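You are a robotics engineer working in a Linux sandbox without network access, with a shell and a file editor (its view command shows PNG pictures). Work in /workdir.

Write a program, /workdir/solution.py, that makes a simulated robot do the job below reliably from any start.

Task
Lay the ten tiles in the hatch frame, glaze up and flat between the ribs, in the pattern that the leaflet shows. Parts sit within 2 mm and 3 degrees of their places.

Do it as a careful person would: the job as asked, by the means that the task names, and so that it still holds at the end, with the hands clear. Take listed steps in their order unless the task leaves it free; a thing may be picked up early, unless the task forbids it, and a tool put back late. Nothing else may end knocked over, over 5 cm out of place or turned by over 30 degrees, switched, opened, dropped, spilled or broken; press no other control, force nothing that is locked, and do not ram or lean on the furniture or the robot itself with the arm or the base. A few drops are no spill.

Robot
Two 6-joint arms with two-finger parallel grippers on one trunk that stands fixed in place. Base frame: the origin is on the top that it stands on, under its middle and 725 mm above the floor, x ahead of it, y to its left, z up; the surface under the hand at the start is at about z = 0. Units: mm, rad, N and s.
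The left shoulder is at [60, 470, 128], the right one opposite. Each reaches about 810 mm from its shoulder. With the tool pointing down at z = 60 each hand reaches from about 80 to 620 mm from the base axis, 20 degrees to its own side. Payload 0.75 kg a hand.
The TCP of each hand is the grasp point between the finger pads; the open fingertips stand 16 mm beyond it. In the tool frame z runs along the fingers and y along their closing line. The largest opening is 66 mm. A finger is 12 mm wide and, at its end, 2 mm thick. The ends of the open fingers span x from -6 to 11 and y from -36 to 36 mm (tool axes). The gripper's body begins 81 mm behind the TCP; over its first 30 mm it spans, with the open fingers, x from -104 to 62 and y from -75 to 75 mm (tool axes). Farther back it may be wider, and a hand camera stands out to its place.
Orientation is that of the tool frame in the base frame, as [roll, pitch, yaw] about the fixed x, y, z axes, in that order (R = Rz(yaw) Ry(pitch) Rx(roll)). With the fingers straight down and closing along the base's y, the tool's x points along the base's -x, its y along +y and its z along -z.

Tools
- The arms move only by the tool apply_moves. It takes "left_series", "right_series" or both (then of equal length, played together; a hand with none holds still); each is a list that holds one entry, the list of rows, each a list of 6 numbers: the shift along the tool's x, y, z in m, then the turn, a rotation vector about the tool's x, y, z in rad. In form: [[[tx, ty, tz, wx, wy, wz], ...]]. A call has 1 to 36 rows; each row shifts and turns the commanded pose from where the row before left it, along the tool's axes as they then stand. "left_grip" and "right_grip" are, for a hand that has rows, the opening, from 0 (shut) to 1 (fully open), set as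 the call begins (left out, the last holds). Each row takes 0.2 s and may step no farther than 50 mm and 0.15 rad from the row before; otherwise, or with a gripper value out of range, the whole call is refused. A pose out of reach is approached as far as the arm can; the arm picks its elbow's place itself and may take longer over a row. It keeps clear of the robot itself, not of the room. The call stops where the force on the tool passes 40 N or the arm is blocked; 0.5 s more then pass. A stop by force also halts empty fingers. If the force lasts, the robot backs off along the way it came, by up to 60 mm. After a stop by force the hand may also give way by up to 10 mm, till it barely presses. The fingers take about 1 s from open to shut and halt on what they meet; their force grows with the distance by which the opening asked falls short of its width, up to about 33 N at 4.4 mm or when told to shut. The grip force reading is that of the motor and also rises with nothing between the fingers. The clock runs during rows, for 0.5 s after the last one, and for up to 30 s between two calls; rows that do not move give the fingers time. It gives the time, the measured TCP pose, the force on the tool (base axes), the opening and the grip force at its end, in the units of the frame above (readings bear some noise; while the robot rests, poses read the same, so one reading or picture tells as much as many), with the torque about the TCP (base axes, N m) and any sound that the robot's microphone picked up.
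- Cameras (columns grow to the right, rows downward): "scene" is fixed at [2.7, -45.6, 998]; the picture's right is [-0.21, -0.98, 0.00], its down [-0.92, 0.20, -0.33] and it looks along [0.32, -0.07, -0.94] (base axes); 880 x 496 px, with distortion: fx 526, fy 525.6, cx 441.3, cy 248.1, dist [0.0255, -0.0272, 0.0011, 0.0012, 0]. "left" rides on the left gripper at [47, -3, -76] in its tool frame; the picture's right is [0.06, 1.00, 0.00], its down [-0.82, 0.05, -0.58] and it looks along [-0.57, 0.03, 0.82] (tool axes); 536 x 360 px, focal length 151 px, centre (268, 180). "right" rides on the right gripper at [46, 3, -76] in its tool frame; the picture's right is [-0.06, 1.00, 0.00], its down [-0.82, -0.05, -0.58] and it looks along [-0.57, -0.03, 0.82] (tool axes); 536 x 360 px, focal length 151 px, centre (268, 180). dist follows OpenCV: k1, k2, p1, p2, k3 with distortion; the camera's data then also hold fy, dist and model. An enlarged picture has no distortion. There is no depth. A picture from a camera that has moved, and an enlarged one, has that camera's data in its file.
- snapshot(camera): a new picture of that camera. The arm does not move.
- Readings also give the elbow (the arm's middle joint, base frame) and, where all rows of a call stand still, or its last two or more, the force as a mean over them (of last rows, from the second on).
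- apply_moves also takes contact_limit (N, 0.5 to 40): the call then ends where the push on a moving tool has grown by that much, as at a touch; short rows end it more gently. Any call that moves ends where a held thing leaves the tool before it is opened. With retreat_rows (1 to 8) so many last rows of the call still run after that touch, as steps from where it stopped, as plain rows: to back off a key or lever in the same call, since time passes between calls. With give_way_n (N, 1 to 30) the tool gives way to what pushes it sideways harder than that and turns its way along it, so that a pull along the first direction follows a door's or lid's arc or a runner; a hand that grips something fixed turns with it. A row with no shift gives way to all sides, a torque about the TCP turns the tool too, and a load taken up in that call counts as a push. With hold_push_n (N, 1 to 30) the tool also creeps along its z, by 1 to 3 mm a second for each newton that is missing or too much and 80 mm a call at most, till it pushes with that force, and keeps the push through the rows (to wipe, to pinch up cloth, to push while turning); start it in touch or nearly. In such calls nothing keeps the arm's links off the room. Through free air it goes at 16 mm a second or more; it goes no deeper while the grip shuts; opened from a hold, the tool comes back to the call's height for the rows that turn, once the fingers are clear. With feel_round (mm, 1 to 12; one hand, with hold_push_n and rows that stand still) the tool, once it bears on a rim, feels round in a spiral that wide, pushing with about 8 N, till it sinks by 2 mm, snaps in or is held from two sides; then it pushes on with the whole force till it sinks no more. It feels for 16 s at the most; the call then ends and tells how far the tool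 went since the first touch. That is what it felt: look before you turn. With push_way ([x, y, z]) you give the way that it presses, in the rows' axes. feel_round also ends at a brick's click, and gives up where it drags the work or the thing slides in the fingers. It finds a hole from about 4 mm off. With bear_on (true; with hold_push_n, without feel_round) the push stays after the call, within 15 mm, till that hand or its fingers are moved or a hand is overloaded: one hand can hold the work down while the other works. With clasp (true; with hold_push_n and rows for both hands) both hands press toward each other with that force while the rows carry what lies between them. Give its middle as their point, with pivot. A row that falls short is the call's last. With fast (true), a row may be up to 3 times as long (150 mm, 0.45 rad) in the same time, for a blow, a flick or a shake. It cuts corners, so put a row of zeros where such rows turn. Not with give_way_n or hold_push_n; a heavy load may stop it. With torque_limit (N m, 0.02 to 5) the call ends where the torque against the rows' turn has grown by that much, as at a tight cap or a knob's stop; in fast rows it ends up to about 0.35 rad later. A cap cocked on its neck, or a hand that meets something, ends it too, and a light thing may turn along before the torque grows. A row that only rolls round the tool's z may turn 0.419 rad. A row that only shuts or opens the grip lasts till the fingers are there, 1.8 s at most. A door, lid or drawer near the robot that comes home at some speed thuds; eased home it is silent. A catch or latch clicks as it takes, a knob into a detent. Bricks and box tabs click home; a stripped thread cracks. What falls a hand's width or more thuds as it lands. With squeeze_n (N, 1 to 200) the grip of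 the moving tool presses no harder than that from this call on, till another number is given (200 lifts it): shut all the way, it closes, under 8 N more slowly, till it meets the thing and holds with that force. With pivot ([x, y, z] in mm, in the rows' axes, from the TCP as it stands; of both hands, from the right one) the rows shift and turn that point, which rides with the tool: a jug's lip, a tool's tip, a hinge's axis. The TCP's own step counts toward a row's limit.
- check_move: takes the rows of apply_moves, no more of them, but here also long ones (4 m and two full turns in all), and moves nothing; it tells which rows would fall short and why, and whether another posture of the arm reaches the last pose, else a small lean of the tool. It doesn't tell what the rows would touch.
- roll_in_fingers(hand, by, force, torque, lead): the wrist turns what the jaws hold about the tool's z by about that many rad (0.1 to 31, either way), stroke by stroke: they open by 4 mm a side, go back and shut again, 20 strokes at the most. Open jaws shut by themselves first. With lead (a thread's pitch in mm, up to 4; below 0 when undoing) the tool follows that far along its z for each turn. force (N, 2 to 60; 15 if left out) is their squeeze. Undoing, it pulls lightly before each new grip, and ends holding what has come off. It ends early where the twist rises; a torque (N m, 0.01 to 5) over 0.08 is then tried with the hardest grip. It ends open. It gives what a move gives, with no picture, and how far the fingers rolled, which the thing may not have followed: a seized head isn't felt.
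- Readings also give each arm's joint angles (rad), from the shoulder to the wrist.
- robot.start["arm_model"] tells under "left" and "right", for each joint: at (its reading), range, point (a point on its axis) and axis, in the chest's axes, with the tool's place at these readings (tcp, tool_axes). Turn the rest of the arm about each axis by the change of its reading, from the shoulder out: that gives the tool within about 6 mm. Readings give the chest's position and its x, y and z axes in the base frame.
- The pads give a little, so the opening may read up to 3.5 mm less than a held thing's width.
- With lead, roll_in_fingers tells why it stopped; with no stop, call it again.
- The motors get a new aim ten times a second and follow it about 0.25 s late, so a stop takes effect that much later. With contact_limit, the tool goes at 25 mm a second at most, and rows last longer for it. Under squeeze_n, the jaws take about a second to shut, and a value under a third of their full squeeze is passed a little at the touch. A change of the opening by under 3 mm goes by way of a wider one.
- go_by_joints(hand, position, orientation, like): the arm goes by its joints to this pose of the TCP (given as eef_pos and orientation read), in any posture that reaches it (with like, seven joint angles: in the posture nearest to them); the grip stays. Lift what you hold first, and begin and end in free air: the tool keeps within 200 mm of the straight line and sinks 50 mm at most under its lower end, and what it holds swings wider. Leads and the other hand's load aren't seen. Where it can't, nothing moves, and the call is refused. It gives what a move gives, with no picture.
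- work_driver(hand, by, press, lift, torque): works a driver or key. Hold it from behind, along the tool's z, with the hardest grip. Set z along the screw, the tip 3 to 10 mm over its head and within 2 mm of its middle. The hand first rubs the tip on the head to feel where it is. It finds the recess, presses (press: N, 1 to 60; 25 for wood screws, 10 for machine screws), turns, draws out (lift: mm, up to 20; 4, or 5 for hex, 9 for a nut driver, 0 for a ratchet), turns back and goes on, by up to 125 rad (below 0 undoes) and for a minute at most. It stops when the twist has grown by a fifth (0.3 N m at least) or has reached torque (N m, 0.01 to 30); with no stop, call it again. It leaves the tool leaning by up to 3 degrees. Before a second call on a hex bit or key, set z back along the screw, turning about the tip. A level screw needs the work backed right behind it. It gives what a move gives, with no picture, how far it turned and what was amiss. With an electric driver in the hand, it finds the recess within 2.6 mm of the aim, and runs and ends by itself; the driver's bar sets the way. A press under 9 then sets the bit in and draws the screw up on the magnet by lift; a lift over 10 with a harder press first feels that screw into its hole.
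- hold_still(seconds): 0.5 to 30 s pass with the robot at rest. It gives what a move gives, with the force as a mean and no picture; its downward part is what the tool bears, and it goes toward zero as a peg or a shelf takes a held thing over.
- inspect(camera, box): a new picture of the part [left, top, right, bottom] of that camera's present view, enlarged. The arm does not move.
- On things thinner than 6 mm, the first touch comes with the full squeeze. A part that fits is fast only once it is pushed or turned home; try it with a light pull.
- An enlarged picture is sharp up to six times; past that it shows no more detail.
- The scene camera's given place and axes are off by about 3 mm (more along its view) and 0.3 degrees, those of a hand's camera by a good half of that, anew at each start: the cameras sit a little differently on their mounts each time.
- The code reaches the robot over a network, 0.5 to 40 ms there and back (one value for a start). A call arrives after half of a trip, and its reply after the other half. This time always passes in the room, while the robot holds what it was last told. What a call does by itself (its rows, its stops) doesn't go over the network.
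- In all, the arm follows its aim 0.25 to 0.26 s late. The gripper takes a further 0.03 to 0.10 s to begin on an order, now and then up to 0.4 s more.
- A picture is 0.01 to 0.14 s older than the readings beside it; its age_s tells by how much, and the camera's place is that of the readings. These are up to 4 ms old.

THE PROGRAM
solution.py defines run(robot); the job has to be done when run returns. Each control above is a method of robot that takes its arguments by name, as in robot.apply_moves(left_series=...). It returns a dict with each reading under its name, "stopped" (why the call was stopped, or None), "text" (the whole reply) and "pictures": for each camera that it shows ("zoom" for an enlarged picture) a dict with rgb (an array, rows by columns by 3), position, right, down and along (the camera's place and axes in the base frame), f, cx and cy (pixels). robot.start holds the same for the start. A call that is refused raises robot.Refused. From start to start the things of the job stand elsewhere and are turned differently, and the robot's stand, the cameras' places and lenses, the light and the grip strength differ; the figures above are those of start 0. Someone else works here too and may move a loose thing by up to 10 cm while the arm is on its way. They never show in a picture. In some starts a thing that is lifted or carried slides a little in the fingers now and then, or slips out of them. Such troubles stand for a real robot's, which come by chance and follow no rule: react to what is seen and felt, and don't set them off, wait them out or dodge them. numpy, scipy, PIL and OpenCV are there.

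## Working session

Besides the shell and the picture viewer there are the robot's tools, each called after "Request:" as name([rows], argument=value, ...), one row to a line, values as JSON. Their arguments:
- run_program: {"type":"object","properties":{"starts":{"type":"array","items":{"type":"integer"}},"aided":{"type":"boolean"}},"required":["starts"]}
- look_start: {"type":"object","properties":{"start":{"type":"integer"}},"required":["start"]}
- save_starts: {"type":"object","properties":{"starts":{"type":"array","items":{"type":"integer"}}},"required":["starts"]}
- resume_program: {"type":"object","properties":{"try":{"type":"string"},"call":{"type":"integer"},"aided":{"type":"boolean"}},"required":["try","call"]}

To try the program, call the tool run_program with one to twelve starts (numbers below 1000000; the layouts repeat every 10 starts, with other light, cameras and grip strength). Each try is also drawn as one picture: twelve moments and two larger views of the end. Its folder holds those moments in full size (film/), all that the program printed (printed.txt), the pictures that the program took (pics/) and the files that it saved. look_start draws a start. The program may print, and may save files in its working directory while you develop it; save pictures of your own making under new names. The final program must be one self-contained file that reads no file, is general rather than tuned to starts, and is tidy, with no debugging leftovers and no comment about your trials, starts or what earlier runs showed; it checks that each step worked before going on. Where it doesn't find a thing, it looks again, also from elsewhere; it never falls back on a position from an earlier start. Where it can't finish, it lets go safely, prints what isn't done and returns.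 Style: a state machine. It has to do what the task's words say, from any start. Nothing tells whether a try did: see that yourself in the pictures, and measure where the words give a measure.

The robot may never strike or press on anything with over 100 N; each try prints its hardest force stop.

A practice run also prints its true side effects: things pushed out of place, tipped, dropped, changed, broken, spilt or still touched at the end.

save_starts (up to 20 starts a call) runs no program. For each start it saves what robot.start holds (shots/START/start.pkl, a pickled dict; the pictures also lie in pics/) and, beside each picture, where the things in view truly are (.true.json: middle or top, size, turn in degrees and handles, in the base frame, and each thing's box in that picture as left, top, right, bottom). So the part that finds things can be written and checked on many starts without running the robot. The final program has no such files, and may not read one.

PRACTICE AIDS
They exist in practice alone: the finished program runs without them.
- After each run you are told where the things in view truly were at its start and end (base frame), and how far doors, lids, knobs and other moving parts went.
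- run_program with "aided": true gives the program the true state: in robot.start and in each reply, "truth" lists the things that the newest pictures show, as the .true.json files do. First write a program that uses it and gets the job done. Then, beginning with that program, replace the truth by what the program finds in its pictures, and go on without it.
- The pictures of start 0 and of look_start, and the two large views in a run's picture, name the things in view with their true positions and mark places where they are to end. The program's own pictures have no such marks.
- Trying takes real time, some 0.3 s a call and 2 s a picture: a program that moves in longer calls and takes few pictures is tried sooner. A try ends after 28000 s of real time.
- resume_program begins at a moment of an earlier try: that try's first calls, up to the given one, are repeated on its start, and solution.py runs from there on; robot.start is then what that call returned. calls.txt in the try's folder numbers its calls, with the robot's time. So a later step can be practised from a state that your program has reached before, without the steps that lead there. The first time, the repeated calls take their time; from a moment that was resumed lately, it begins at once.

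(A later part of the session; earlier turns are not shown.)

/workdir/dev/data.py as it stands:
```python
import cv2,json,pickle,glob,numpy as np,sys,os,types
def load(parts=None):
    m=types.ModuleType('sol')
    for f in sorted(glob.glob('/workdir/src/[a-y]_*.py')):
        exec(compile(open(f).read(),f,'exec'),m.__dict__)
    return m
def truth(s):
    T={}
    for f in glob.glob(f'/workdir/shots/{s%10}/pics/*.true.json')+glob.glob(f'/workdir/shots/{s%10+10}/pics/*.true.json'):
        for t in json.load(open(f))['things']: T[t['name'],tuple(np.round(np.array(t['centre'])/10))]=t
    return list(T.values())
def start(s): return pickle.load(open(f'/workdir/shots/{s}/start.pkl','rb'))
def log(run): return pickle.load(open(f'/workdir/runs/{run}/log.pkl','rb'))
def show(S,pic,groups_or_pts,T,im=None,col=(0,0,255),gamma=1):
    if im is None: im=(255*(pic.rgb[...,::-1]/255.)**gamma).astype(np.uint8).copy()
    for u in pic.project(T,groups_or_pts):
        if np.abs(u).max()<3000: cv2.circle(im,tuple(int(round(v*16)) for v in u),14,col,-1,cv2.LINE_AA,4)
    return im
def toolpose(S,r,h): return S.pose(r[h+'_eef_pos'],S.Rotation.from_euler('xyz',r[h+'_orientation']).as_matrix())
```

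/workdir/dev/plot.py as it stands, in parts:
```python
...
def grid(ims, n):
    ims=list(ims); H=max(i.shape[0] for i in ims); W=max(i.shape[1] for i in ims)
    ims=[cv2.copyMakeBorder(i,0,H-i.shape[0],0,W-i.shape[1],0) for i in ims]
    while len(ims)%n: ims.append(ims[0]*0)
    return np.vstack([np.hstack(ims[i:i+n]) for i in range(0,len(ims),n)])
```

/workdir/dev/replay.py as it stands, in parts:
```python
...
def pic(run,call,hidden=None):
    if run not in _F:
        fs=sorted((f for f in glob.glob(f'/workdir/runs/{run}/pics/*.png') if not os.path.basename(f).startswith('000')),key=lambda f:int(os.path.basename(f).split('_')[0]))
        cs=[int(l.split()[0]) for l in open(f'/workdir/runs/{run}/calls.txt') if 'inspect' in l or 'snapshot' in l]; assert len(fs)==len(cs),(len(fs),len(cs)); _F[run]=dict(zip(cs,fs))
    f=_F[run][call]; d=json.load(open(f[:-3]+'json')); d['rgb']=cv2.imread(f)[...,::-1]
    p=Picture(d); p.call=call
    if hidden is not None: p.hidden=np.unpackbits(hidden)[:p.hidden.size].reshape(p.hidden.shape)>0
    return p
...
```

```bash
cd /workdir/dev; python3 story.py 016_start61 016_start62; for s in 61 62; do echo == $s; cat ../runs/016_start$s/printed.txt; grep -nE "^ *[0-9]+ +[0-9]+ [A-Z_]{4,}" ../runs/016_start$s/log.txt | cut -c1-260 | head -120; done
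```

```text
== 016_start61 survey@0 spoil@22
23 83s black(-26,65): Al49 g turn_over@33 topple@39 seek_tile@43 Al^23 Ar49 g Ar23 seek_tile@56 Ar49 g c lay(4) [0.5/0.2] spoil@91
92 211s red(-26,39): Al49 g turn_over@100 seek_tile@105 Al49 seek_tile@109 Al49 seek_tile@113 survey@117 Ar49 Al49 seek_tile@134 Al^23 seek_tile@140 Al^49 seek_tile@146 survey@150 Al49 seek_tile@165 survey@169 Ar49 seek_tile@184 survey@188 Ar49 g c lay(2) [2.0/3.0 RIDE9/21?] rub [0.5/0.1] spoil@230
231 554s red(39,-52): Al49 topple@233 seek_tile@238 survey@242 spoil@244 Al49 g turn_over@256 seek_tile@261 Al^23 seek_tile@268 Al^49 seek_tile@274 survey@278 Al49 seek_tile@284 survey@288 Al49 seek_tile@294 survey@298 Al49 Al49 seek_tile@306 survey@310 Al49 seek_tile@316 survey@320 Al49 seek_tile@326 survey@330 Al49 seek_tile@336 survey@340 Al49 seek_tile@346 survey@350 Al49 seek_tile@356 survey@360 Al49 seek_tile@366 survey@370 Al49 seek_tile@376 survey@380 Al49 seek_tile@386 survey@390 Al49 seek_tile@396 survey@400 Al49 seek_tile@406 survey@410 spoil@414
414 1064s black(13,-52): Al49 topple@416 seek_tile@420 spoil@422 Al^49 seek_tile@424 Al49 seek_tile@428 Al49 seek_tile@433 Al49 recover@436 survey@438 Al23 g down Ar49 g c lay(5) [0.7/0.2] spoil@511
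511 1236s cream(-78,26): Ar g turn_over@521 topple@526 seek_tile@529 Ar^ g STOP@543:slip recover@543 seek_tile@545 Ar^ g turn_over@558 topple@563 seek_tile@567 Ar g c lay(3) [0.6/-0.0] spoil@596
596 1401s blue(-26,0): Ar g turn_over@604 topple@609 seek_tile@613 Ar g blocked@624 c lay(4) [0.3/-0.4]
 649 1496 real 1649 cpu 100
== 016_start62 survey@0 spoil@22
22 76s black(-26,65): Ar49 g turn_over@36 topple@41 seek_tile@45 Al23 g down Ar23 g c lay(3) [0.8/1.0] spoil@99
99 195s red(-26,39): Ar49 g turn_over@107 seek_tile@112 Ar49 seek_tile@116 Al49 g down Ar49 g c lay(4) [0.1/0.1] spoil@164
164 304s red(39,-52): Ar49 seek_tile@166 survey@171 spoil@188 Ar49 seek_tile@191 survey@196 spoil@214 Ar49 seek_tile@217 survey@222 spoil@239 Ar49 seek_tile@242 survey@247 spoil@265 Al^49 Ar49 topple@271 seek_tile@275 Ar^23 seek_tile@282 survey@286 Al^49 Ar49 g c lay(3) [0.4/0.2] spoil@330
331 784s black(13,-52): Al49 spoil@333 Al49 seek_tile@335 spoil@337 Al^49 seek_tile@339 Al23 seek_tile@343 Al^49 Al49 seek_tile@349 Al^49 seek_tile@354 Al23 seek_tile@360 Al^49 seek_tile@365 Al49 Al49 Al23 seek_tile@375 Al^49 seek_tile@379 Al23 Al49 g blocked@390 blocked@398 Al49 Al49 seek_tile@404 survey@407 spoil@424
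424 1045s cream(-78,26): Ar g turn_over@433 topple@438 seek_tile@441 Al^ Ar^ Ar^ g turn_over@458 topple@463 seek_tile@466 Ar g c lay(5) [0.9/0.3] spoil@505
505 1198s blue(-26,0): Ar g turn_over@513 topple@518 seek_tile@521 Ar g c lay(3) [0.4/-0.4]
 550 1275 real 1374 cpu 77
== 61
approach was interrupted: a pose was out of reach
grasp was interrupted: stopped in row 5 (right hand): the held thing left the tool; the commanded pose is now the measured one
Not done: no tile was seen seated for red at (39, -52), yellow at (26, 0), teal at (52, 52), teal at (-52, -52), cream at (78, -26)
1:   0     0 SURVEY 
11:  16    50 CALIBRATE loose 10 frame [ 266.2 -134.6    0.    -0.    -0.   -94. ]
19:  22    76 SPOIL flip 43.082013311489185
21:  23    83 APPROACH Slot(colour='black', x=-26, y=65, yaw=0) left <black> [401.6  78.    0. ] r=520 direct=False width 49 grip [ -0.   -3.5   4.5  24.7 -24.7  87.5] ODD []
29:  25    87 GRASP  ODD []
38:  33    96 TURN_OVER 
44:  39   108 TOPPLE foot [ 401.3   70.     0.    -0.    -0.  -140.4] height 23 ODD [('narrow', [401.0, 71.0, 12.0], -48.0, 90)]
50:  43   117 SEEK_TILE 
52:  46   130 CHOOSE 
53:  46   130 APPROACH Slot(colour='black', x=-26, y=65, yaw=0) left <black back> [336.3 102.3   4. ] r=460 direct=False width 23 grip [0. 0. 5. 0. 0. 0.] ODD [('narrow', [378.0, 51.0, 12.0], -48.0, 90)]
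68:  48   137 CHOOSE 
70:  49   143 APPROACH Slot(colour='black', x=-26, y=65, yaw=0) right <black> [ 259.6 -560.9    0. ] r=219 direct=True width 49 grip [ 0.  0.  5.  0.  0. 90.] ODD [('narrow', [378.0, 51.0, 12.0], -48.0, 90)]
74:  51   146 GRASP  ODD [('narrow', [378.0, 51.0, 12.0], -48.0, 90)]
78:  54   150 CHOOSE 
79:  54   150 APPROACH Slot(colour='black', x=-26, y=65, yaw=0) right <black> [ 264.2 -559.8   -0.1] r=223 direct=True width 23 grip [  0.   0.   5.   0.   0. 180.] ODD [('narrow', [378.0, 51.0, 12.0], -48.0, 90)]
84:  56   155 SEEK_TILE 
86:  59   165 CHOOSE 
87:  59   165 APPROACH Slot(colour='black', x=-26, y=65, yaw=0) right <black> [ 325.2 -582.8    4. ] r=288 direct=True width 49 grip [ 0.  0.  5.  0.  0. 90.] ODD [('narrow', [378.0, 51.0, 12.0], -48.0, 90)]
91:  61   172 GRASP  ODD [('narrow', [378.0, 51.0, 12.0], -48.0, 90)]
101:  70   182 CARRY_OVER hand in tile [ 0.   0.1  4.8 -0.4  0.4 90. ] gap 47.9
133:  85   200 CHECK 
143:  91   206 SPOIL stand 13.484380088446457
145:  92   211 APPROACH Slot(colour='red', x=-26, y=39, yaw=0) left <red> [200. 186.   0.] r=317 direct=False width 49 grip [  0.    3.5   4.5 -24.7 -24.7 -87.5] ODD [('narrow', [378.0, 51.0, 12.0], -48.0, 90)]
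148:  94   215 GRASP  ODD [('narrow', [378.0, 51.0, 12.0], -48.0, 90)]
154: 100   223 TURN_OVER 
159: 105   236 SEEK_TILE 
161: 107   242 CHOOSE 
162: 107   242 APPROACH Slot(colour='red', x=-26, y=39, yaw=0) left <red> [205.6 205.3   0. ] r=302 direct=False width 49 grip [ 0.  0.  5.  0.  0. 90.] ODD [('narrow', [378.0, 51.0, 12.0], -48.0, 90), ('narrow', [206.0, 207.0, 12.0], 2.0, 90)]
167: 109   249 SEEK_TILE 
169: 111   256 CHOOSE 
170: 111   256 APPROACH Slot(colour='red', x=-26, y=39, yaw=0) left <red> [205.1 206.3   4. ] r=301 direct=False width 49 grip [ 0.  0.  5.  0.  0. 90.] ODD [('narrow', [378.0, 51.0, 12.0], -48.0, 90), ('narrow', [206.0, 207.0, 12.0], 2.0, 90)]
184: 113   263 SEEK_TILE 
187: 117   276 SURVEY 
194: 129   309 CALIBRATE loose 9 frame [ 266.2 -134.6    0.    -0.    -0.   -94. ]
195: 129   309 CHOOSE 
196: 129   309 APPROACH Slot(colour='red', x=-26, y=39, yaw=0) right <red> [ 533.5 -368.1    0. ] r=484 direct=True width 49 grip [  0.   0.   5.  -0.  -0. -90.] ODD [('narrow', [378.0, 51.0, 12.0], -48.0, 90), ('narrow', [206.0, 207.0, 12.0], 2.0, 90)]
201: 131   314 CHOOSE 
203: 132   321 APPROACH Slot(colour='red', x=-26, y=39, yaw=0) left <red> [211. 191.   0.] r=317 direct=False width 49 grip [  0.   0.   5.  -0.  -0. -90.] ODD [('narrow', [378.0, 51.0, 12.0], -48.0, 90), ('narrow', [206.0, 207.0, 12.0], 2.0, 90)]
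213: 134   325 SEEK_TILE 
216: 138   337 CHOOSE 
217: 138   337 APPROACH Slot(colour='red', x=-26, y=39, yaw=0) left <red back> [329.  109.5   4. ] r=450 direct=False width 23 grip [0. 0. 5. 0. 0. 0.] ODD [('narrow', [378.0, 51.0, 12.0], -48.0, 90), ('narrow', [206.0, 207.0, 12.0], 2.0, 90)]
227: 140   340 SEEK_TILE 
230: 144   352 CHOOSE 
231: 144   352 APPROACH Slot(colour='red', x=-26, y=39, yaw=0) left <red back> [198.8 202.2   0. ] r=302 direct=False width 49 grip [ 0.  0.  5.  0.  0. 90.] ODD [('narrow', [378.0, 51.0, 12.0], -48.0, 90), ('narrow', [206.0, 207.0, 12.0], 2.0, 90)]
236: 146   355 SEEK_TILE 
239: 150   367 SURVEY 
246: 162   400 CALIBRATE loose 9 frame [ 266.2 -134.6    0.    -0.    -0.   -94. ]
247: 162   400 CHOOSE 
249: 163   407 APPROACH Slot(colour='red', x=-26, y=39, yaw=0) left <red> [211. 191.   0.] r=317 direct=False width 49 grip [  0.   0.   5.  -0.  -0. -90.] ODD [('narrow', [378.0, 51.0, 12.0], -48.0, 90), ('narrow', [206.0, 207.0, 12.0], 2.0, 90)]
259: 165   412 SEEK_TILE 
262: 169   423 SURVEY 
269: 181   456 CALIBRATE loose 9 frame [ 266.2 -134.6    0.    -0.    -0.   -94. ]
270: 181   456 CHOOSE 
271: 181   456 APPROACH Slot(colour='red', x=-26, y=39, yaw=0) right <red> [ 596.2 -401.6    0. ] r=540 direct=True width 49 grip [ 0.  0.  5.  0.  0. 90.] ODD [('narrow', [378.0, 51.0, 12.0], -48.0, 90), ('narrow', [206.0, 207.0, 12.0], 2.0, 90)]
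276: 184   466 SEEK_TILE 
279: 188   476 SURVEY 
286: 200   507 CALIBRATE loose 9 frame [ 266.2 -134.6    0.    -0.    -0.   -94. ]
287: 200   507 CHOOSE 
288: 200   507 APPROACH Slot(colour='red', x=-26, y=39, yaw=0) right <red> [ 352. -354.    0.] r=314 direct=True width 49 grip [ 0.  0.  5.  0.  0. 90.] ODD [('narrow', [378.0, 51.0, 12.0], -48.0, 90), ('narrow', [206.0, 207.0, 12.0], 2.0, 90)]
292: 202   511 GRASP  ODD [('narrow', [378.0, 51.0, 12.0], -48.0, 90), ('narrow', [206.0, 207.0, 12.0], 2.0, 90)]
298: 208   519 CARRY_OVER hand in tile [-0.   1.7  4.7  0.1 -0.1 90. ] gap 48.0
314: 215   528 CHECK 
324: 220   534 RUB_IN 
330: 224   544 CHECK 
340: 230   549 SPOIL stand 11.667557034707745
342: 231   554 APPROACH Slot(colour='red', x=39, y=-52, yaw=1.5707963267948966) left <red> [211. 191.   0.] r=317 direct=False width 49 grip [  0.    3.5   4.5 -24.7 -24.7 -87.5] ODD [('narrow', [378.0, 51.0, 12.0], -48.0, 90), ('narrow', [206.0, 207.0, 12.0],
356: 233   559 TOPPLE foot [206.3 210.4   0.    0.    0.  -87.3] height 23 ODD [('narrow', [378.0, 51.0, 12.0], -48.0, 90), ('narrow', [206.0, 207.0, 12.0], 2.0, 90)]
363: 238   568 SEEK_TILE 
366: 242   579 SURVEY 
368: 244   586 CALIBRATE loose 8 frame [ 266.2 -131.6    0.    -0.    -0.   -94. ]
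369: 244   586 SPOIL stand 13.963743143235972
370: 244   586 APPROACH Slot(colour='red', x=39, y=-52, yaw=1.5707963267948966) left <red> [198. 186.   0.] r=316 direct=False width 49 grip [  0.    3.5   4.5 -24.7 -24.7 -87.5] ODD [('narrow', [378.0, 51.0, 12.0], -48.0, 90)]
377: 246   590 GRASP  ODD [('narrow', [378.0, 51.0, 12.0], -48.0, 90)]
389: 256   601 TURN_OVER 
394: 261   613 SEEK_TILE 
398: 266   626 CHOOSE 
399: 266   626 APPROACH Slot(colour='red', x=39, y=-52, yaw=1.5707963267948966) left <red back> [329.6 109.6   4. ] r=450 direct=False width 23 grip [0. 0. 5. 0. 0. 0.] ODD [('narrow', [378.0, 51.0, 12.0], -48.0, 90), ('narrow', [205.0, 205.0, 12.0], 4.0, 90)]
409: 268   630 SEEK_TILE 
412: 272   641 CHOOSE 
413: 272   641 APPROACH Slot(colour='red', x=39, y=-52, yaw=1.5707963267948966) left <red back> [195.8 199.4   0. ] r=303 direct=False width 49 grip [ 0.  0.  5.  0.  0. 90.] ODD [('narrow', [378.0, 51.0, 12.0], -48.0, 90), ('narrow', [205.0, 205.0, 12.0], 4.0
427: 274   644 SEEK_TILE 
430: 278   657 SURVEY 
433: 282   669 CALIBRATE loose 8 frame [ 266.2 -131.6    0.    -0.    -0.   -94. ]
434: 282   669 CHOOSE 
435: 282   669 APPROACH Slot(colour='red', x=39, y=-52, yaw=1.5707963267948966) left <red> [209.1 188.3   0. ] r=319 direct=False width 49 grip [ 0.  0.  5.  0.  0. 90.] ODD [('narrow', [378.0, 51.0, 12.0], -48.0, 90), ('narrow', [205.0, 205.0, 12.0], 4.0, 90)
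445: 284   674 SEEK_TILE 
448: 288   687 SURVEY 
451: 292   699 CALIBRATE loose 8 frame [ 266.2 -131.6    0.    -0.    -0.   -94. ]
452: 292   699 CHOOSE 
453: 292   699 APPROACH Slot(colour='red', x=39, y=-52, yaw=1.5707963267948966) left <red> [208.9 188.3   0. ] r=319 direct=False width 49 grip [ 0.  0.  5.  0.  0. 90.] ODD [('narrow', [378.0, 51.0, 12.0], -48.0, 90), ('narrow', [205.0, 205.0, 12.0], 4.0, 90)
467: 294   705 SEEK_TILE 
470: 298   717 SURVEY 
473: 302   730 CALIBRATE loose 8 frame [ 266.2 -131.6    0.    -0.    -0.   -94. ]
474: 302   730 CHOOSE 
475: 302   730 APPROACH Slot(colour='red', x=39, y=-52, yaw=1.5707963267948966) left <red> [209.  188.9   0. ] r=318 direct=False width 49 grip [ 0.  0.  5.  0.  0. 90.] ODD [('narrow', [378.0, 51.0, 12.0], -48.0, 90), ('narrow', [205.0, 205.0, 12.0], 4.0, 90)
493: 304   735 CHOOSE 
494: 304   735 APPROACH Slot(colour='red', x=39, y=-52, yaw=1.5707963267948966) left <red> [203.7 193.2  14.8] r=312 direct=False width 49 grip [ 0.  0.  5.  0.  0. 90.] ODD [('narrow', [378.0, 51.0, 12.0], -48.0, 90), ('narrow', [205.0, 205.0, 12.0], 4.0, 90)
504: 306   739 SEEK_TILE 
507: 310   751 SURVEY 
510: 314   764 CALIBRATE loose 8 frame [ 266.2 -131.6    0.    -0.    -0.   -94. ]
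511: 314   764 CHOOSE 
512: 314   764 APPROACH Slot(colour='red', x=39, y=-52, yaw=1.5707963267948966) left <red> [209.  188.5   0. ] r=319 direct=False width 49 grip [ 0.  0.  5.  0.  0. 90.] ODD [('narrow', [378.0, 51.0, 12.0], -48.0, 90), ('narrow', [205.0, 205.0, 12.0], 4.0, 90)
522: 316   769 SEEK_TILE 
525: 320   781 SURVEY 
528: 324   794 CALIBRATE loose 8 frame [ 266.2 -131.6    0.    -0.    -0.   -94. ]
529: 324   794 CHOOSE 
530: 324   794 APPROACH Slot(colour='red', x=39, y=-52, yaw=1.5707963267948966) left <red> [209.  188.4   0. ] r=319 direct=False width 49 grip [ 0.  0.  5.  0.  0. 90.] ODD [('narrow', [378.0, 51.0, 12.0], -48.0, 90), ('narrow', [205.0, 205.0, 12.0], 4.0, 90)
540: 326   799 SEEK_TILE 
543: 330   811 SURVEY 
546: 334   824 CALIBRATE loose 8 frame [ 266.2 -131.6    0.    -0.    -0.   -94. ]
547: 334   824 CHOOSE 
548: 334   824 APPROACH Slot(colour='red', x=39, y=-52, yaw=1.5707963267948966) left <red> [209.  188.5   0. ] r=319 direct=False width 49 grip [ 0.  0.  5.  0.  0. 90.] ODD [('narrow', [378.0, 51.0, 12.0], -48.0, 90), ('narrow', [205.0, 205.0, 12.0], 4.0, 90)
562: 336   829 SEEK_TILE 
565: 340   841 SURVEY 
568: 344   854 CALIBRATE loose 8 frame [ 266.2 -131.6    0.    -0.    -0.   -94. ]
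569: 344   854 CHOOSE 
570: 344   854 APPROACH Slot(colour='red', x=39, y=-52, yaw=1.5707963267948966) left <red> [209.  188.3   0. ] r=319 direct=False width 49 grip [ 0.  0.  5.  0.  0. 90.] ODD [('narrow', [378.0, 51.0, 12.0], -48.0, 90), ('narrow', [205.0, 205.0, 12.0], 4.0, 90)
580: 346   860 SEEK_TILE 
583: 350   872 SURVEY 
586: 354   884 CALIBRATE loose 8 frame [ 266.2 -131.6    0.    -0.    -0.   -94. ]
== 62
Not done: no tile was seen seated for black at (13, -52), yellow at (26, 0), teal at (52, 52), teal at (-52, -52), cream at (78, -26)
1:   0     0 SURVEY 
11:  16    51 CALIBRATE loose 10 frame [ 302.7 -114.1    0.    -0.    -0.  -100. ]
18:  22    76 SPOIL flip 0.6696040017642978
19:  22    76 APPROACH Slot(colour='black', x=-26, y=65, yaw=0) right <black> [ 285.8 -579.9    0. ] r=251 direct=False width 49 grip [ -0.   -3.5   4.5  24.7 -24.7  87.5] ODD []
22:  25    85 GRASP  ODD []
34:  36    98 TURN_OVER 
39:  41   108 TOPPLE foot [ 303.6 -588.4    0.    -0.    -0.  -107.3] height 23 ODD [('narrow', [295.0, -594.0, 12.0], -16.0, 90)]
45:  45   117 SEEK_TILE 
47:  47   120 CHOOSE 
49:  48   128 APPROACH Slot(colour='black', x=-26, y=65, yaw=0) left <black> [276.9  80.7   0. ] r=446 direct=False width 23 grip [0. 0. 5. 0. 0. 0.] ODD [('narrow', [283.0, -620.0, 12.0], -39.0, 90)]
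53:  50   132 GRASP  ODD [('narrow', [283.0, -620.0, 12.0], -39.0, 90)]
64:  60   143 SET_DOWN hand in tile [-0.2  0.   5.1 -0.   0.3 -0. ] gap 22.0
71:  66   152 CHOOSE 
74:  68   160 APPROACH Slot(colour='black', x=-26, y=65, yaw=0) right <black> [175. -15.   0.] r=469 direct=True width 23 grip [  0.   0.   5.   0.   0. 180.] ODD [('narrow', [283.0, -620.0, 12.0], -39.0, 90)]
78:  70   165 GRASP  ODD [('narrow', [283.0, -620.0, 12.0], -39.0, 90)]
91:  81   176 CARRY_OVER hand in tile [   1.     0.     4.6   -0.2   -0.  -180. ] gap 22.1
116:  93   188 CHECK 
126:  99   195 SPOIL stand 22.288031325374998
127:  99   195 APPROACH Slot(colour='red', x=-26, y=39, yaw=0) right <red> [ 430.7 -348.     0. ] r=390 direct=False width 49 grip [  0.    3.5   4.5 -24.7 -24.7 -87.5] ODD [('narrow', [283.0, -620.0, 12.0], -39.0, 90)]
130: 101   199 GRASP  ODD [('narrow', [283.0, -620.0, 12.0], -39.0, 90)]
136: 107   206 TURN_OVER 
141: 112   217 SEEK_TILE 
143: 114   221 CHOOSE 
144: 114   221 APPROACH Slot(colour='red', x=-26, y=39, yaw=0) right <red> [ 435.1 -371.8    4. ] r=388 direct=True width 49 grip [  0.   0.   5.  -0.  -0. -90.] ODD [('narrow', [434.0, -370.0, 12.0], 20.0, 90), ('narrow', [283.0, -620.0, 12.0], -39.0, 90)]
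149: 116   225 SEEK_TILE 
151: 118   230 CHOOSE 
153: 119   238 APPROACH Slot(colour='red', x=-26, y=39, yaw=0) left <red> [202.  224.9   0. ] r=283 direct=False width 49 grip [ 0.  0.  5.  0.  0. 90.] ODD [('narrow', [434.0, -370.0, 12.0], 20.0, 90), ('narrow', [283.0, -620.0, 12.0], -39.0, 90)]
157: 121   242 GRASP  ODD [('narrow', [434.0, -370.0, 12.0], 20.0, 90), ('narrow', [283.0, -620.0, 12.0], -39.0, 90)]
163: 127   250 SET_DOWN hand in tile [-0.  -0.2  5.9  0.  -0.  90. ] gap 47.7
171: 134   261 CHOOSE 
173: 135   267 APPROACH Slot(colour='red', x=-26, y=39, yaw=0) right <red> [175.   0.   0.] r=484 direct=True width 49 grip [  0.   0.   5.  -0.  -0. -90.] ODD [('narrow', [434.0, -370.0, 12.0], 20.0, 90), ('narrow', [283.0, -620.0, 12.0], -39.0, 90)]
177: 137   272 GRASP  ODD [('narrow', [434.0, -370.0, 12.0], 20.0, 90), ('narrow', [283.0, -620.0, 12.0], -39.0, 90)]
183: 143   279 CARRY_OVER hand in tile [ -0.   -1.3   3.9   0.    0.  -90. ] gap 47.7
215: 158   297 CHECK 
225: 164   304 SPOIL stand 3.7706112207001095
226: 164   304 APPROACH Slot(colour='red', x=39, y=-52, yaw=1.5707963267948966) right <red> [ 434.6 -369.3    4. ] r=388 direct=False width 49 grip [ -0.   -3.5   4.5  24.7 -24.7  87.5] ODD [('narrow', [434.0, -370.0, 12.0], 20.0, 90), ('narrow', [283.0, -620.
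240: 166   308 SEEK_TILE 
243: 171   325 SURVEY 
252: 188   379 CALIBRATE loose 8 frame [ 308.2 -111.3    0.    -0.    -0.   -98. ]
253: 188   379 SPOIL stand 8.208292753020608
254: 188   379 APPROACH Slot(colour='red', x=39, y=-52, yaw=1.5707963267948966) right <red> [ 438.1 -364.3    0. ] r=393 direct=False width 49 grip [ -0.   -3.5   4.5  24.7 -24.7  87.5] ODD [('narrow', [434.0, -370.0, 12.0], 20.0, 90), ('narrow', [283.0, -620.
268: 191   388 SEEK_TILE 
271: 196   404 SURVEY 
280: 214   459 CALIBRATE loose 8 frame [ 308.2 -111.3    0.    -0.    -0.   -98. ]
281: 214   459 SPOIL stand 8.599678087762934
282: 214   459 APPROACH Slot(colour='red', x=39, y=-52, yaw=1.5707963267948966) right <red> [ 438.4 -364.     0. ] r=393 direct=False width 49 grip [ -0.   -3.5   4.5  24.7 -24.7  87.5] ODD [('narrow', [434.0, -370.0, 12.0], 20.0, 90), ('narrow', [283.0, -620.
296: 217   468 SEEK_TILE 
299: 222   484 SURVEY 
308: 239   538 CALIBRATE loose 8 frame [ 311.2 -111.2    0.    -0.    -0.   -98. ]
309: 239   538 SPOIL stand 9.95008137089539
310: 239   538 APPROACH Slot(colour='red', x=39, y=-52, yaw=1.5707963267948966) right <red> [ 438.1 -364.2    0. ] r=393 direct=False width 49 grip [ -0.   -3.5   4.5  24.7 -24.7  87.5] ODD [('narrow', [434.0, -370.0, 12.0], 20.0, 90), ('narrow', [283.0, -620.
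324: 242   547 SEEK_TILE 
327: 247   563 SURVEY 
336: 265   618 CALIBRATE loose 8 frame [ 308.2 -111.3    0.    -0.    -0.   -98. ]
337: 265   618 SPOIL stand 10.985910074102046
338: 265   618 CHOOSE 
340: 266   625 APPROACH Slot(colour='red', x=39, y=-52, yaw=1.5707963267948966) left <black back> [302. 636.  -2.] r=293 direct=False width 49 grip [  0.    3.5   4.5 -24.7 -24.7 -87.5] ODD [('narrow', [434.0, -370.0, 12.0], 20.0, 90), ('narrow', [283.0, -620.
348: 268   629 CHOOSE 
350: 269   634 APPROACH Slot(colour='red', x=39, y=-52, yaw=1.5707963267948966) right <red> [ 438.3 -363.9    0. ] r=393 direct=True width 49 grip [ 0.  0.  5.  0.  0. 90.] ODD [('narrow', [434.0, -370.0, 12.0], 20.0, 90), ('narrow', [283.0, -620.0, 12.0], -39
364: 271   639 TOPPLE foot [ 438.8 -377.6    0.     0.     0.   110.2] height 23 ODD [('narrow', [434.0, -370.0, 12.0], 20.0, 90), ('narrow', [283.0, -620.0, 12.0], -39.0, 90)]
370: 275   647 SEEK_TILE 
373: 280   663 CHOOSE 
374: 280   663 APPROACH Slot(colour='red', x=39, y=-52, yaw=1.5707963267948966) right <red back> [ 630.3 -158.4    4. ] r=650 direct=False width 23 grip [  0.    0.    5.    0.  -17.2   0. ] ODD [('narrow', [283.0, -620.0, 12.0], -39.0, 90)]
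378: 282   669 SEEK_TILE 
381: 286   676 SURVEY 
390: 303   731 CALIBRATE loose 8 frame [ 308.2 -111.3    0.    -0.    -0.   -98. ]
391: 303   731 CHOOSE 
393: 304   738 APPROACH Slot(colour='red', x=39, y=-52, yaw=1.5707963267948966) left <black back> [302. 636.  -2.] r=293 direct=False width 49 grip [  0.    3.5   4.5 -24.7 -24.7 -87.5] ODD [('narrow', [283.0, -620.0, 12.0], -39.0, 90)]
401: 306   742 CHOOSE 
403: 307   747 APPROACH Slot(colour='red', x=39, y=-52, yaw=1.5707963267948966) right <red> [ 430.4 -355.4    0. ] r=388 direct=True width 49 grip [ 0.  0.  5.  0.  0. 90.] ODD [('narrow', [283.0, -620.0, 12.0], -39.0, 90)]
410: 309   752 GRASP  ODD [('narrow', [283.0, -620.0, 12.0], -39.0, 90)]
416: 315   760 CARRY_OVER hand in tile [ 0.   0.6  5.6  0.  -0.  90. ] gap 47.8
438: 324   770 CHECK 
448: 330   778 SPOIL frame 0.9248260799242226
450: 331   784 APPROACH Slot(colour='black', x=13, y=-52, yaw=1.5707963267948966) left <black> [311.7 550.5   0. ] r=264 direct=False width 49 grip [ -0.   -3.5   4.5  24.7 -24.7  87.5] ODD [('narrow', [283.0, -620.0, 12.0], -39.0, 90)]
456: 333   788 SPOIL frame 7.573875381559198
457: 333   788 APPROACH Slot(colour='black', x=13, y=-52, yaw=1.5707963267948966) left <black> [358.4 668.5  -0.6] r=358 direct=False width 49 grip [ -0.   -3.5   4.5  24.7 -24.7  87.5] ODD [('narrow', [283.0, -620.0, 12.0], -39.0, 90)]
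465: 335   793 SEEK_TILE 
467: 337   802 SPOIL frame 60
468: 337   802 CHOOSE 
469: 337   802 APPROACH Slot(colour='black', x=13, y=-52, yaw=1.5707963267948966) left <black back> [353.4 768.5   4. ] r=419 direct=False width 49 grip [  0.    3.5   4.5 -24.7 -24.7 -87.5] ODD [('narrow', [283.0, -620.0, 12.0], -39.0, 90)]
477: 339   808 SEEK_TILE 
479: 341   814 CHOOSE 
480: 341   814 APPROACH Slot(colour='black', x=13, y=-52, yaw=1.5707963267948966) left <black> [457.9 601.5   4. ] r=419 direct=False width 23 grip [  0.   0.   5.   0.   0. 180.] ODD [('narrow', [283.0, -620.0, 12.0], -39.0, 90)]
487: 343   820 SEEK_TILE 
489: 345   825 CHOOSE 
490: 345   825 APPROACH Slot(colour='black', x=13, y=-52, yaw=1.5707963267948966) left <black back> [415.4 770.5   4. ] r=465 direct=False width 49 grip [  0.    3.5   4.5 -24.7 -24.7 -87.5] ODD [('narrow', [283.0, -620.0, 12.0], -39.0, 90)]
498: 347   831 CHOOSE 
499: 347   831 APPROACH Slot(colour='black', x=13, y=-52, yaw=1.5707963267948966) left <black> [466.5 653.6  -0.1] r=446 direct=False width 49 grip [  0.   0.   5.  -0.  -0. -90.] ODD [('narrow', [283.0, -620.0, 12.0], -39.0, 90)]
507: 349   834 SEEK_TILE 
509: 351   839 CHOOSE 
510: 351   839 APPROACH Slot(colour='black', x=13, y=-52, yaw=1.5707963267948966) left <black back> [266.5 765.6   4. ] r=360 direct=False width 49 grip [ -0.   -3.5   4.5  24.7 -24.7  87.5] ODD [('narrow', [283.0, -620.0, 12.0], -39.0, 90)]
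514: 354   852 SEEK_TILE 
516: 357   866 CHOOSE 
517: 357   866 APPROACH Slot(colour='black', x=13, y=-52, yaw=1.5707963267948966) left <black> [299.  565.6   4. ] r=257 direct=False width 23 grip [  0.   0.   5.   0.   0. 180.] ODD [('narrow', [283.0, -620.0, 12.0], -39.0, 90)]
523: 360   876 SEEK_TILE 
525: 362   884 CHOOSE 
526: 362   884 APPROACH Slot(colour='black', x=13, y=-52, yaw=1.5707963267948966) left <black back> [244.5 763.1   4. ] r=346 direct=False width 49 grip [ -0.   -3.5   4.5  24.7 -24.7  87.5] ODD [('narrow', [283.0, -620.0, 12.0], -39.0, 90)]
530: 365   896 SEEK_TILE 
532: 368   910 CHOOSE 
533: 368   910 APPROACH Slot(colour='black', x=13, y=-52, yaw=1.5707963267948966) left <black> [373.  602.1   4. ] r=340 direct=False width 49 grip [ 0.  0.  5.  0.  0. 90.] ODD [('narrow', [283.0, -620.0, 12.0], -39.0, 90)]
540: 371   921 CHOOSE 
541: 371   921 APPROACH Slot(colour='black', x=13, y=-52, yaw=1.5707963267948966) left <black> [398.1 723.1   0. ] r=422 direct=False width 49 grip [  0.   0.   5.  -0.  -0. -90.] ODD [('narrow', [283.0, -620.0, 12.0], -39.0, 90)]
546: 373   926 CHOOSE 
547: 373   926 APPROACH Slot(colour='black', x=13, y=-52, yaw=1.5707963267948966) left <black> [462.5 693.4   0.2] r=460 direct=False width 23 grip [  0.   0.   5.   0.   0. 180.] ODD [('narrow', [283.0, -620.0, 12.0], -39.0, 90)]
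554: 375   929 SEEK_TILE 
556: 377   934 CHOOSE 
557: 377   934 APPROACH Slot(colour='black', x=13, y=-52, yaw=1.5707963267948966) left <black back> [499.5 890.9   4. ] r=608 direct=False width 49 grip [  0.    0.    5.   -6.3  -6.3 -89.8] ODD [('narrow', [283.0, -620.0, 12.0], -39.0, 90)]
561: 379   938 SEEK_TILE 
563: 381   940 CHOOSE 
564: 381   940 APPROACH Slot(colour='black', x=13, y=-52, yaw=1.5707963267948966) left <black> [518.5 747.9   4. ] r=536 direct=False width 23 grip [  0.   0.   5.   0.   0. 180.] ODD [('narrow', [283.0, -620.0, 12.0], -39.0, 90)]
569: 383   945 CHOOSE 
570: 383   945 APPROACH Slot(colour='black', x=13, y=-52, yaw=1.5707963267948966) left <black> [549.3 749.   -0.1] r=563 direct=False width 49 grip [ 0.  0.  5.  0.  0. 90.] ODD [('narrow', [283.0, -620.0, 12.0], -39.0, 90)]
576: 385   948 GRASP  ODD [('narrow', [283.0, -620.0, 12.0], -39.0, 90)]
594: 399   962 CHOOSE 
595: 399   962 APPROACH Slot(colour='black', x=13, y=-52, yaw=1.5707963267948966) left <black> [577.4 752.2  -0.1] r=589 direct=False width 49 grip [  0.   0.   5.  -0.  -0. -90.] ODD [('narrow', [283.0, -620.0, 12.0], -39.0, 90)]
603: 402   971 CHOOSE 
604: 402   971 APPROACH Slot(colour='black', x=13, y=-52, yaw=1.5707963267948966) left <black> [593.  655.5   0.1] r=564 direct=False width 49 grip [  0.   0.   5.  -0.  -0. -90.] ODD [('narrow', [283.0, -620.0, 12.0], -39.0, 90)]
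610: 404   975 SEEK_TILE 
612: 407   986 CHOOSE 
```

```bash
cd /workdir/dev; cat replay.py; cat sub.py; cat build.sh; ls ../runs/016_start61/pics | head -80
```

```text
from data import *; from plot import *
S=load(); globals().update({k:v for k,v in S.__dict__.items() if not k.startswith('__')})
np.set_printoptions(precision=1, suppress=True, linewidth=200); DEG=np.r_[1,1,1,57.3,57.3,57.3]
_L={}
def fits(run):
    if run not in _L: _L[run]=pickle.load(open(f'/workdir/runs/{run}/log.pkl','rb'))[0]
    return _L[run]
_F={}
def pic(run,call,hidden=None):
    if run not in _F:
        fs=sorted((f for f in glob.glob(f'/workdir/runs/{run}/pics/*.png') if not os.path.basename(f).startswith('000')),key=lambda f:int(os.path.basename(f).split('_')[0]))
        cs=[int(l.split()[0]) for l in open(f'/workdir/runs/{run}/calls.txt') if 'inspect' in l or 'snapshot' in l]; assert len(fs)==len(cs),(len(fs),len(cs)); _F[run]=dict(zip(cs,fs))
    f=_F[run][call]; d=json.load(open(f[:-3]+'json')); d['rgb']=cv2.imread(f)[...,::-1]
    p=Picture(d); p.call=call
    if hidden is not None: p.hidden=np.unpackbits(hidden)[:p.hidden.size].reshape(p.hidden.shape)>0
    return p
def groups_of(p,e,T):
    if e['name']=='fit_tile':
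        return tile_edges(p,T,e['args'][0])
    return frame_edges(p,T,e['args'][2] if len(e['args'])>2 else [])
def draw(p,groups,T,scale=2,crop=None,marks=True,text=''):
    im=cv2.resize(p.rgb[...,::-1].astype(np.uint8),None,fx=scale,fy=scale,interpolation=cv2.INTER_CUBIC); U=[]
    for c in cv2.findContours(cv2.resize(p.hidden.astype(np.uint8),None,fx=scale,fy=scale,interpolation=0),cv2.RETR_LIST,cv2.CHAIN_APPROX_SIMPLE)[0]: cv2.polylines(im,[c],True,(200,200,0))
    for g in groups:
        g=thinned(p,T,g)
        if not len(g.points): continue
        J,i,off,st,seen=cross_edges(p,T,g,3); u=(p.project(T,g.points)+.5)*scale-.5; U.append(u[seen])
        for k in np.nonzero(seen)[0] if marks else ():
            ok=(np.abs(off[i==k])<1.2).any(); cv2.circle(im,tuple(int(round(v*16)) for v in u[k]),18,(0,255,0) if ok else (0,0,255),-1,cv2.LINE_AA,4)
    if crop and U and len(np.vstack(U)):
        U=np.vstack(U); c=(U.min(0)+U.max(0))/2; w,h=crop; x=int(np.clip(c[0]-w/2,0,im.shape[1]-w)); y=int(np.clip(c[1]-h/2,0,im.shape[0]-h)); im=im[y:y+h,x:x+w].copy()
    cv2.putText(im,text,(3,13),0,.45,(255,0,255)); return im
def view(cases,name='fit_tile',scale=2,crop=(380,330),n=4,which=0,marks=True):
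    ims=[]
    for run,call in cases:
        e=[e for e in fits(run) if e['call']==call and e['name']==name][which]; p=pic(run,call,e['hidden']); T=e['fit'][0]
        ims.append(draw(p,groups_of(p,e,T),T,scale,crop,marks,f"{run[-7:]} {call} {e['state']} {e['fit'][3]}/{e['fit'][2]}"))
    cv2.imwrite('/workdir/v/a.png',grid(ims,n))
def sub(f,a,b,n=1):
    f='/workdir/src/'+f; s=open(f).read(); assert s.count(a)>=1,(f,a); assert n==0 or s.count(a)==n,(f,a,s.count(a)); open(f,'w').write(s.replace(a,b))
def between(f,a,b,new):
    f='/workdir/src/'+f; s=open(f).read(); assert s.count(a)==1,(a,s.count(a)); i=s.index(a); j=s.index(b,i); open(f,'w').write(s[:i]+new+s[j:])
#!/bin/bash
# build.sh [footer ...]
cd /workdir; cat src/[a-y]_*.py "$@" > solution.py; python3 -m py_compile solution.py && python3 -m pyflakes solution.py 2>/dev/null; wc -l solution.py
000_left.json
000_left.png
000_right.json
000_right.png
000_scene.json
000_scene.png
001_zoom.json
001_zoom.png
003_zoom.json
003_zoom.png
006_scene.json
006_scene.png
009_left.json
009_left.png
014_left.json
014_left.png
019_left.json
019_left.png
024_right.json
024_right.png
029_zoom.json
029_zoom.png
034_zoom.json
034_zoom.png
038_zoom.json
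038_zoom.png
041_zoom.json
041_zoom.png
043_zoom.json
043_zoom.png
045_zoom.json
045_zoom.png
066_left.json
066_left.png
068_zoom.json
068_zoom.png
072_zoom.json
072_zoom.png
074_zoom.json
074_zoom.png
078_zoom.json
078_zoom.png
082_right.json
082_right.png
084_zoom.json
084_zoom.png
087_zoom.json
087_zoom.png
089_zoom.json
089_zoom.png
092_zoom.json
092_zoom.png
097_zoom.json
097_zoom.png
099_zoom.json
099_zoom.png
104_zoom.json
104_zoom.png
106_zoom.json
106_zoom.png
110_zoom.json
110_zoom.png
114_zoom.json
114_zoom.png
116_zoom.json
116_zoom.png
117_scene.json
117_scene.png
120_zoom.json
120_zoom.png
122_zoom.json
122_zoom.png
125_zoom.json
125_zoom.png
135_left.json
135_left.png
138_zoom.json
138_zoom.png
140_left.json
140_left.png
```

```bash
cd /workdir/dev; cat > t.py <<'E'
from replay import *
ims=[]
for run,calls in (('016_start61',(109,113,134,146,165,233,284,294)),('016_start62',(116,166,191,271))):
    for c in calls:
        for d in (0,-1,1):
            try: p=pic(run,c+d); break
            except KeyError: pass
        im=p.rgb[...,::-1].astype(np.uint8); im=cv2.resize(im,(495,333)).copy(); cv2.putText(im,f'{run} {c+d}',(3,13),0,.45,(255,0,255)); ims.append(im)
cv2.imwrite('/workdir/v/a.png',grid(ims,4))
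E
python3 t.py; cat data.py; cat plot.py | head -30
```

```text
import cv2,json,pickle,glob,numpy as np,sys,os,types
def load(parts=None):
    m=types.ModuleType('sol')
    for f in sorted(glob.glob('/workdir/src/[a-y]_*.py')):
        exec(compile(open(f).read(),f,'exec'),m.__dict__)
    return m
def truth(s):
    T={}
    for f in glob.glob(f'/workdir/shots/{s%10}/pics/*.true.json')+glob.glob(f'/workdir/shots/{s%10+10}/pics/*.true.json'):
        for t in json.load(open(f))['things']: T[t['name'],tuple(np.round(np.array(t['centre'])/10))]=t
    return list(T.values())
def start(s): return pickle.load(open(f'/workdir/shots/{s}/start.pkl','rb'))
def log(run): return pickle.load(open(f'/workdir/runs/{run}/log.pkl','rb'))
def show(S,pic,groups_or_pts,T,im=None,col=(0,0,255),gamma=1):
    if im is None: im=(255*(pic.rgb[...,::-1]/255.)**gamma).astype(np.uint8).copy()
    for u in pic.project(T,groups_or_pts):
        if np.abs(u).max()<3000: cv2.circle(im,tuple(int(round(v*16)) for v in u),14,col,-1,cv2.LINE_AA,4)
    return im
def toolpose(S,r,h): return S.pose(r[h+'_eef_pos'],S.Rotation.from_euler('xyz',r[h+'_orientation']).as_matrix())
import numpy as np, cv2
COL=[(200,0,0),(0,0,220),(0,150,0),(0,140,200),(150,0,150),(0,0,0),(150,150,0)]
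def panel(series, w=900, h=160, lim=None, title='', xs=None, lines=True):
    im=np.full((h,w,3),255,np.uint8)
    al=np.concatenate([np.asarray(s,float) for s in series]); al=al[np.isfinite(al)]
    lo,hi=lim if lim else (al.min(),al.max()); hi=max(hi,lo+1e-9)
    n=max(len(s) for s in series)
    for t in np.linspace(lo,hi,5):
        y=int(h-8-(t-lo)/(hi-lo)*(h-16)); cv2.line(im,(60,y),(w,y),(225,225,225)); cv2.putText(im,'%.3g'%t,(0,y+4),0,.38,(0,0,0))
    for k,s in enumerate(series):
        x=np.arange(len(s))/max(n-1,1) if xs is None else (np.asarray(xs[k])-min(map(np.min,xs)))/(max(map(np.max,xs))-min(map(np.min,xs)))
        pts=[(int(65+a*(w-75)),int(np.clip(h-8-(v-lo)/(hi-lo)*(h-16),-5,h+5))) for a,v in zip(x,s) if np.isfinite(v)]
        for p in pts: cv2.circle(im,p,2,COL[k%7],-1)
        if lines and pts: cv2.polylines(im,[np.array(pts)],False,COL[k%7],1,cv2.LINE_AA)
    cv2.putText(im,title,(70,14),0,.45,(0,0,0)); im[-1]=0
    return im
def grid(ims, n):
    ims=list(ims); H=max(i.shape[0] for i in ims); W=max(i.shape[1] for i in ims)
    ims=[cv2.copyMakeBorder(i,0,H-i.shape[0],0,W-i.shape[1],0) for i in ims]
    while len(ims)%n: ims.append(ims[0]*0)
    return np.vstack([np.hstack(ims[i:i+n]) for i in range(0,len(ims),n)])
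```

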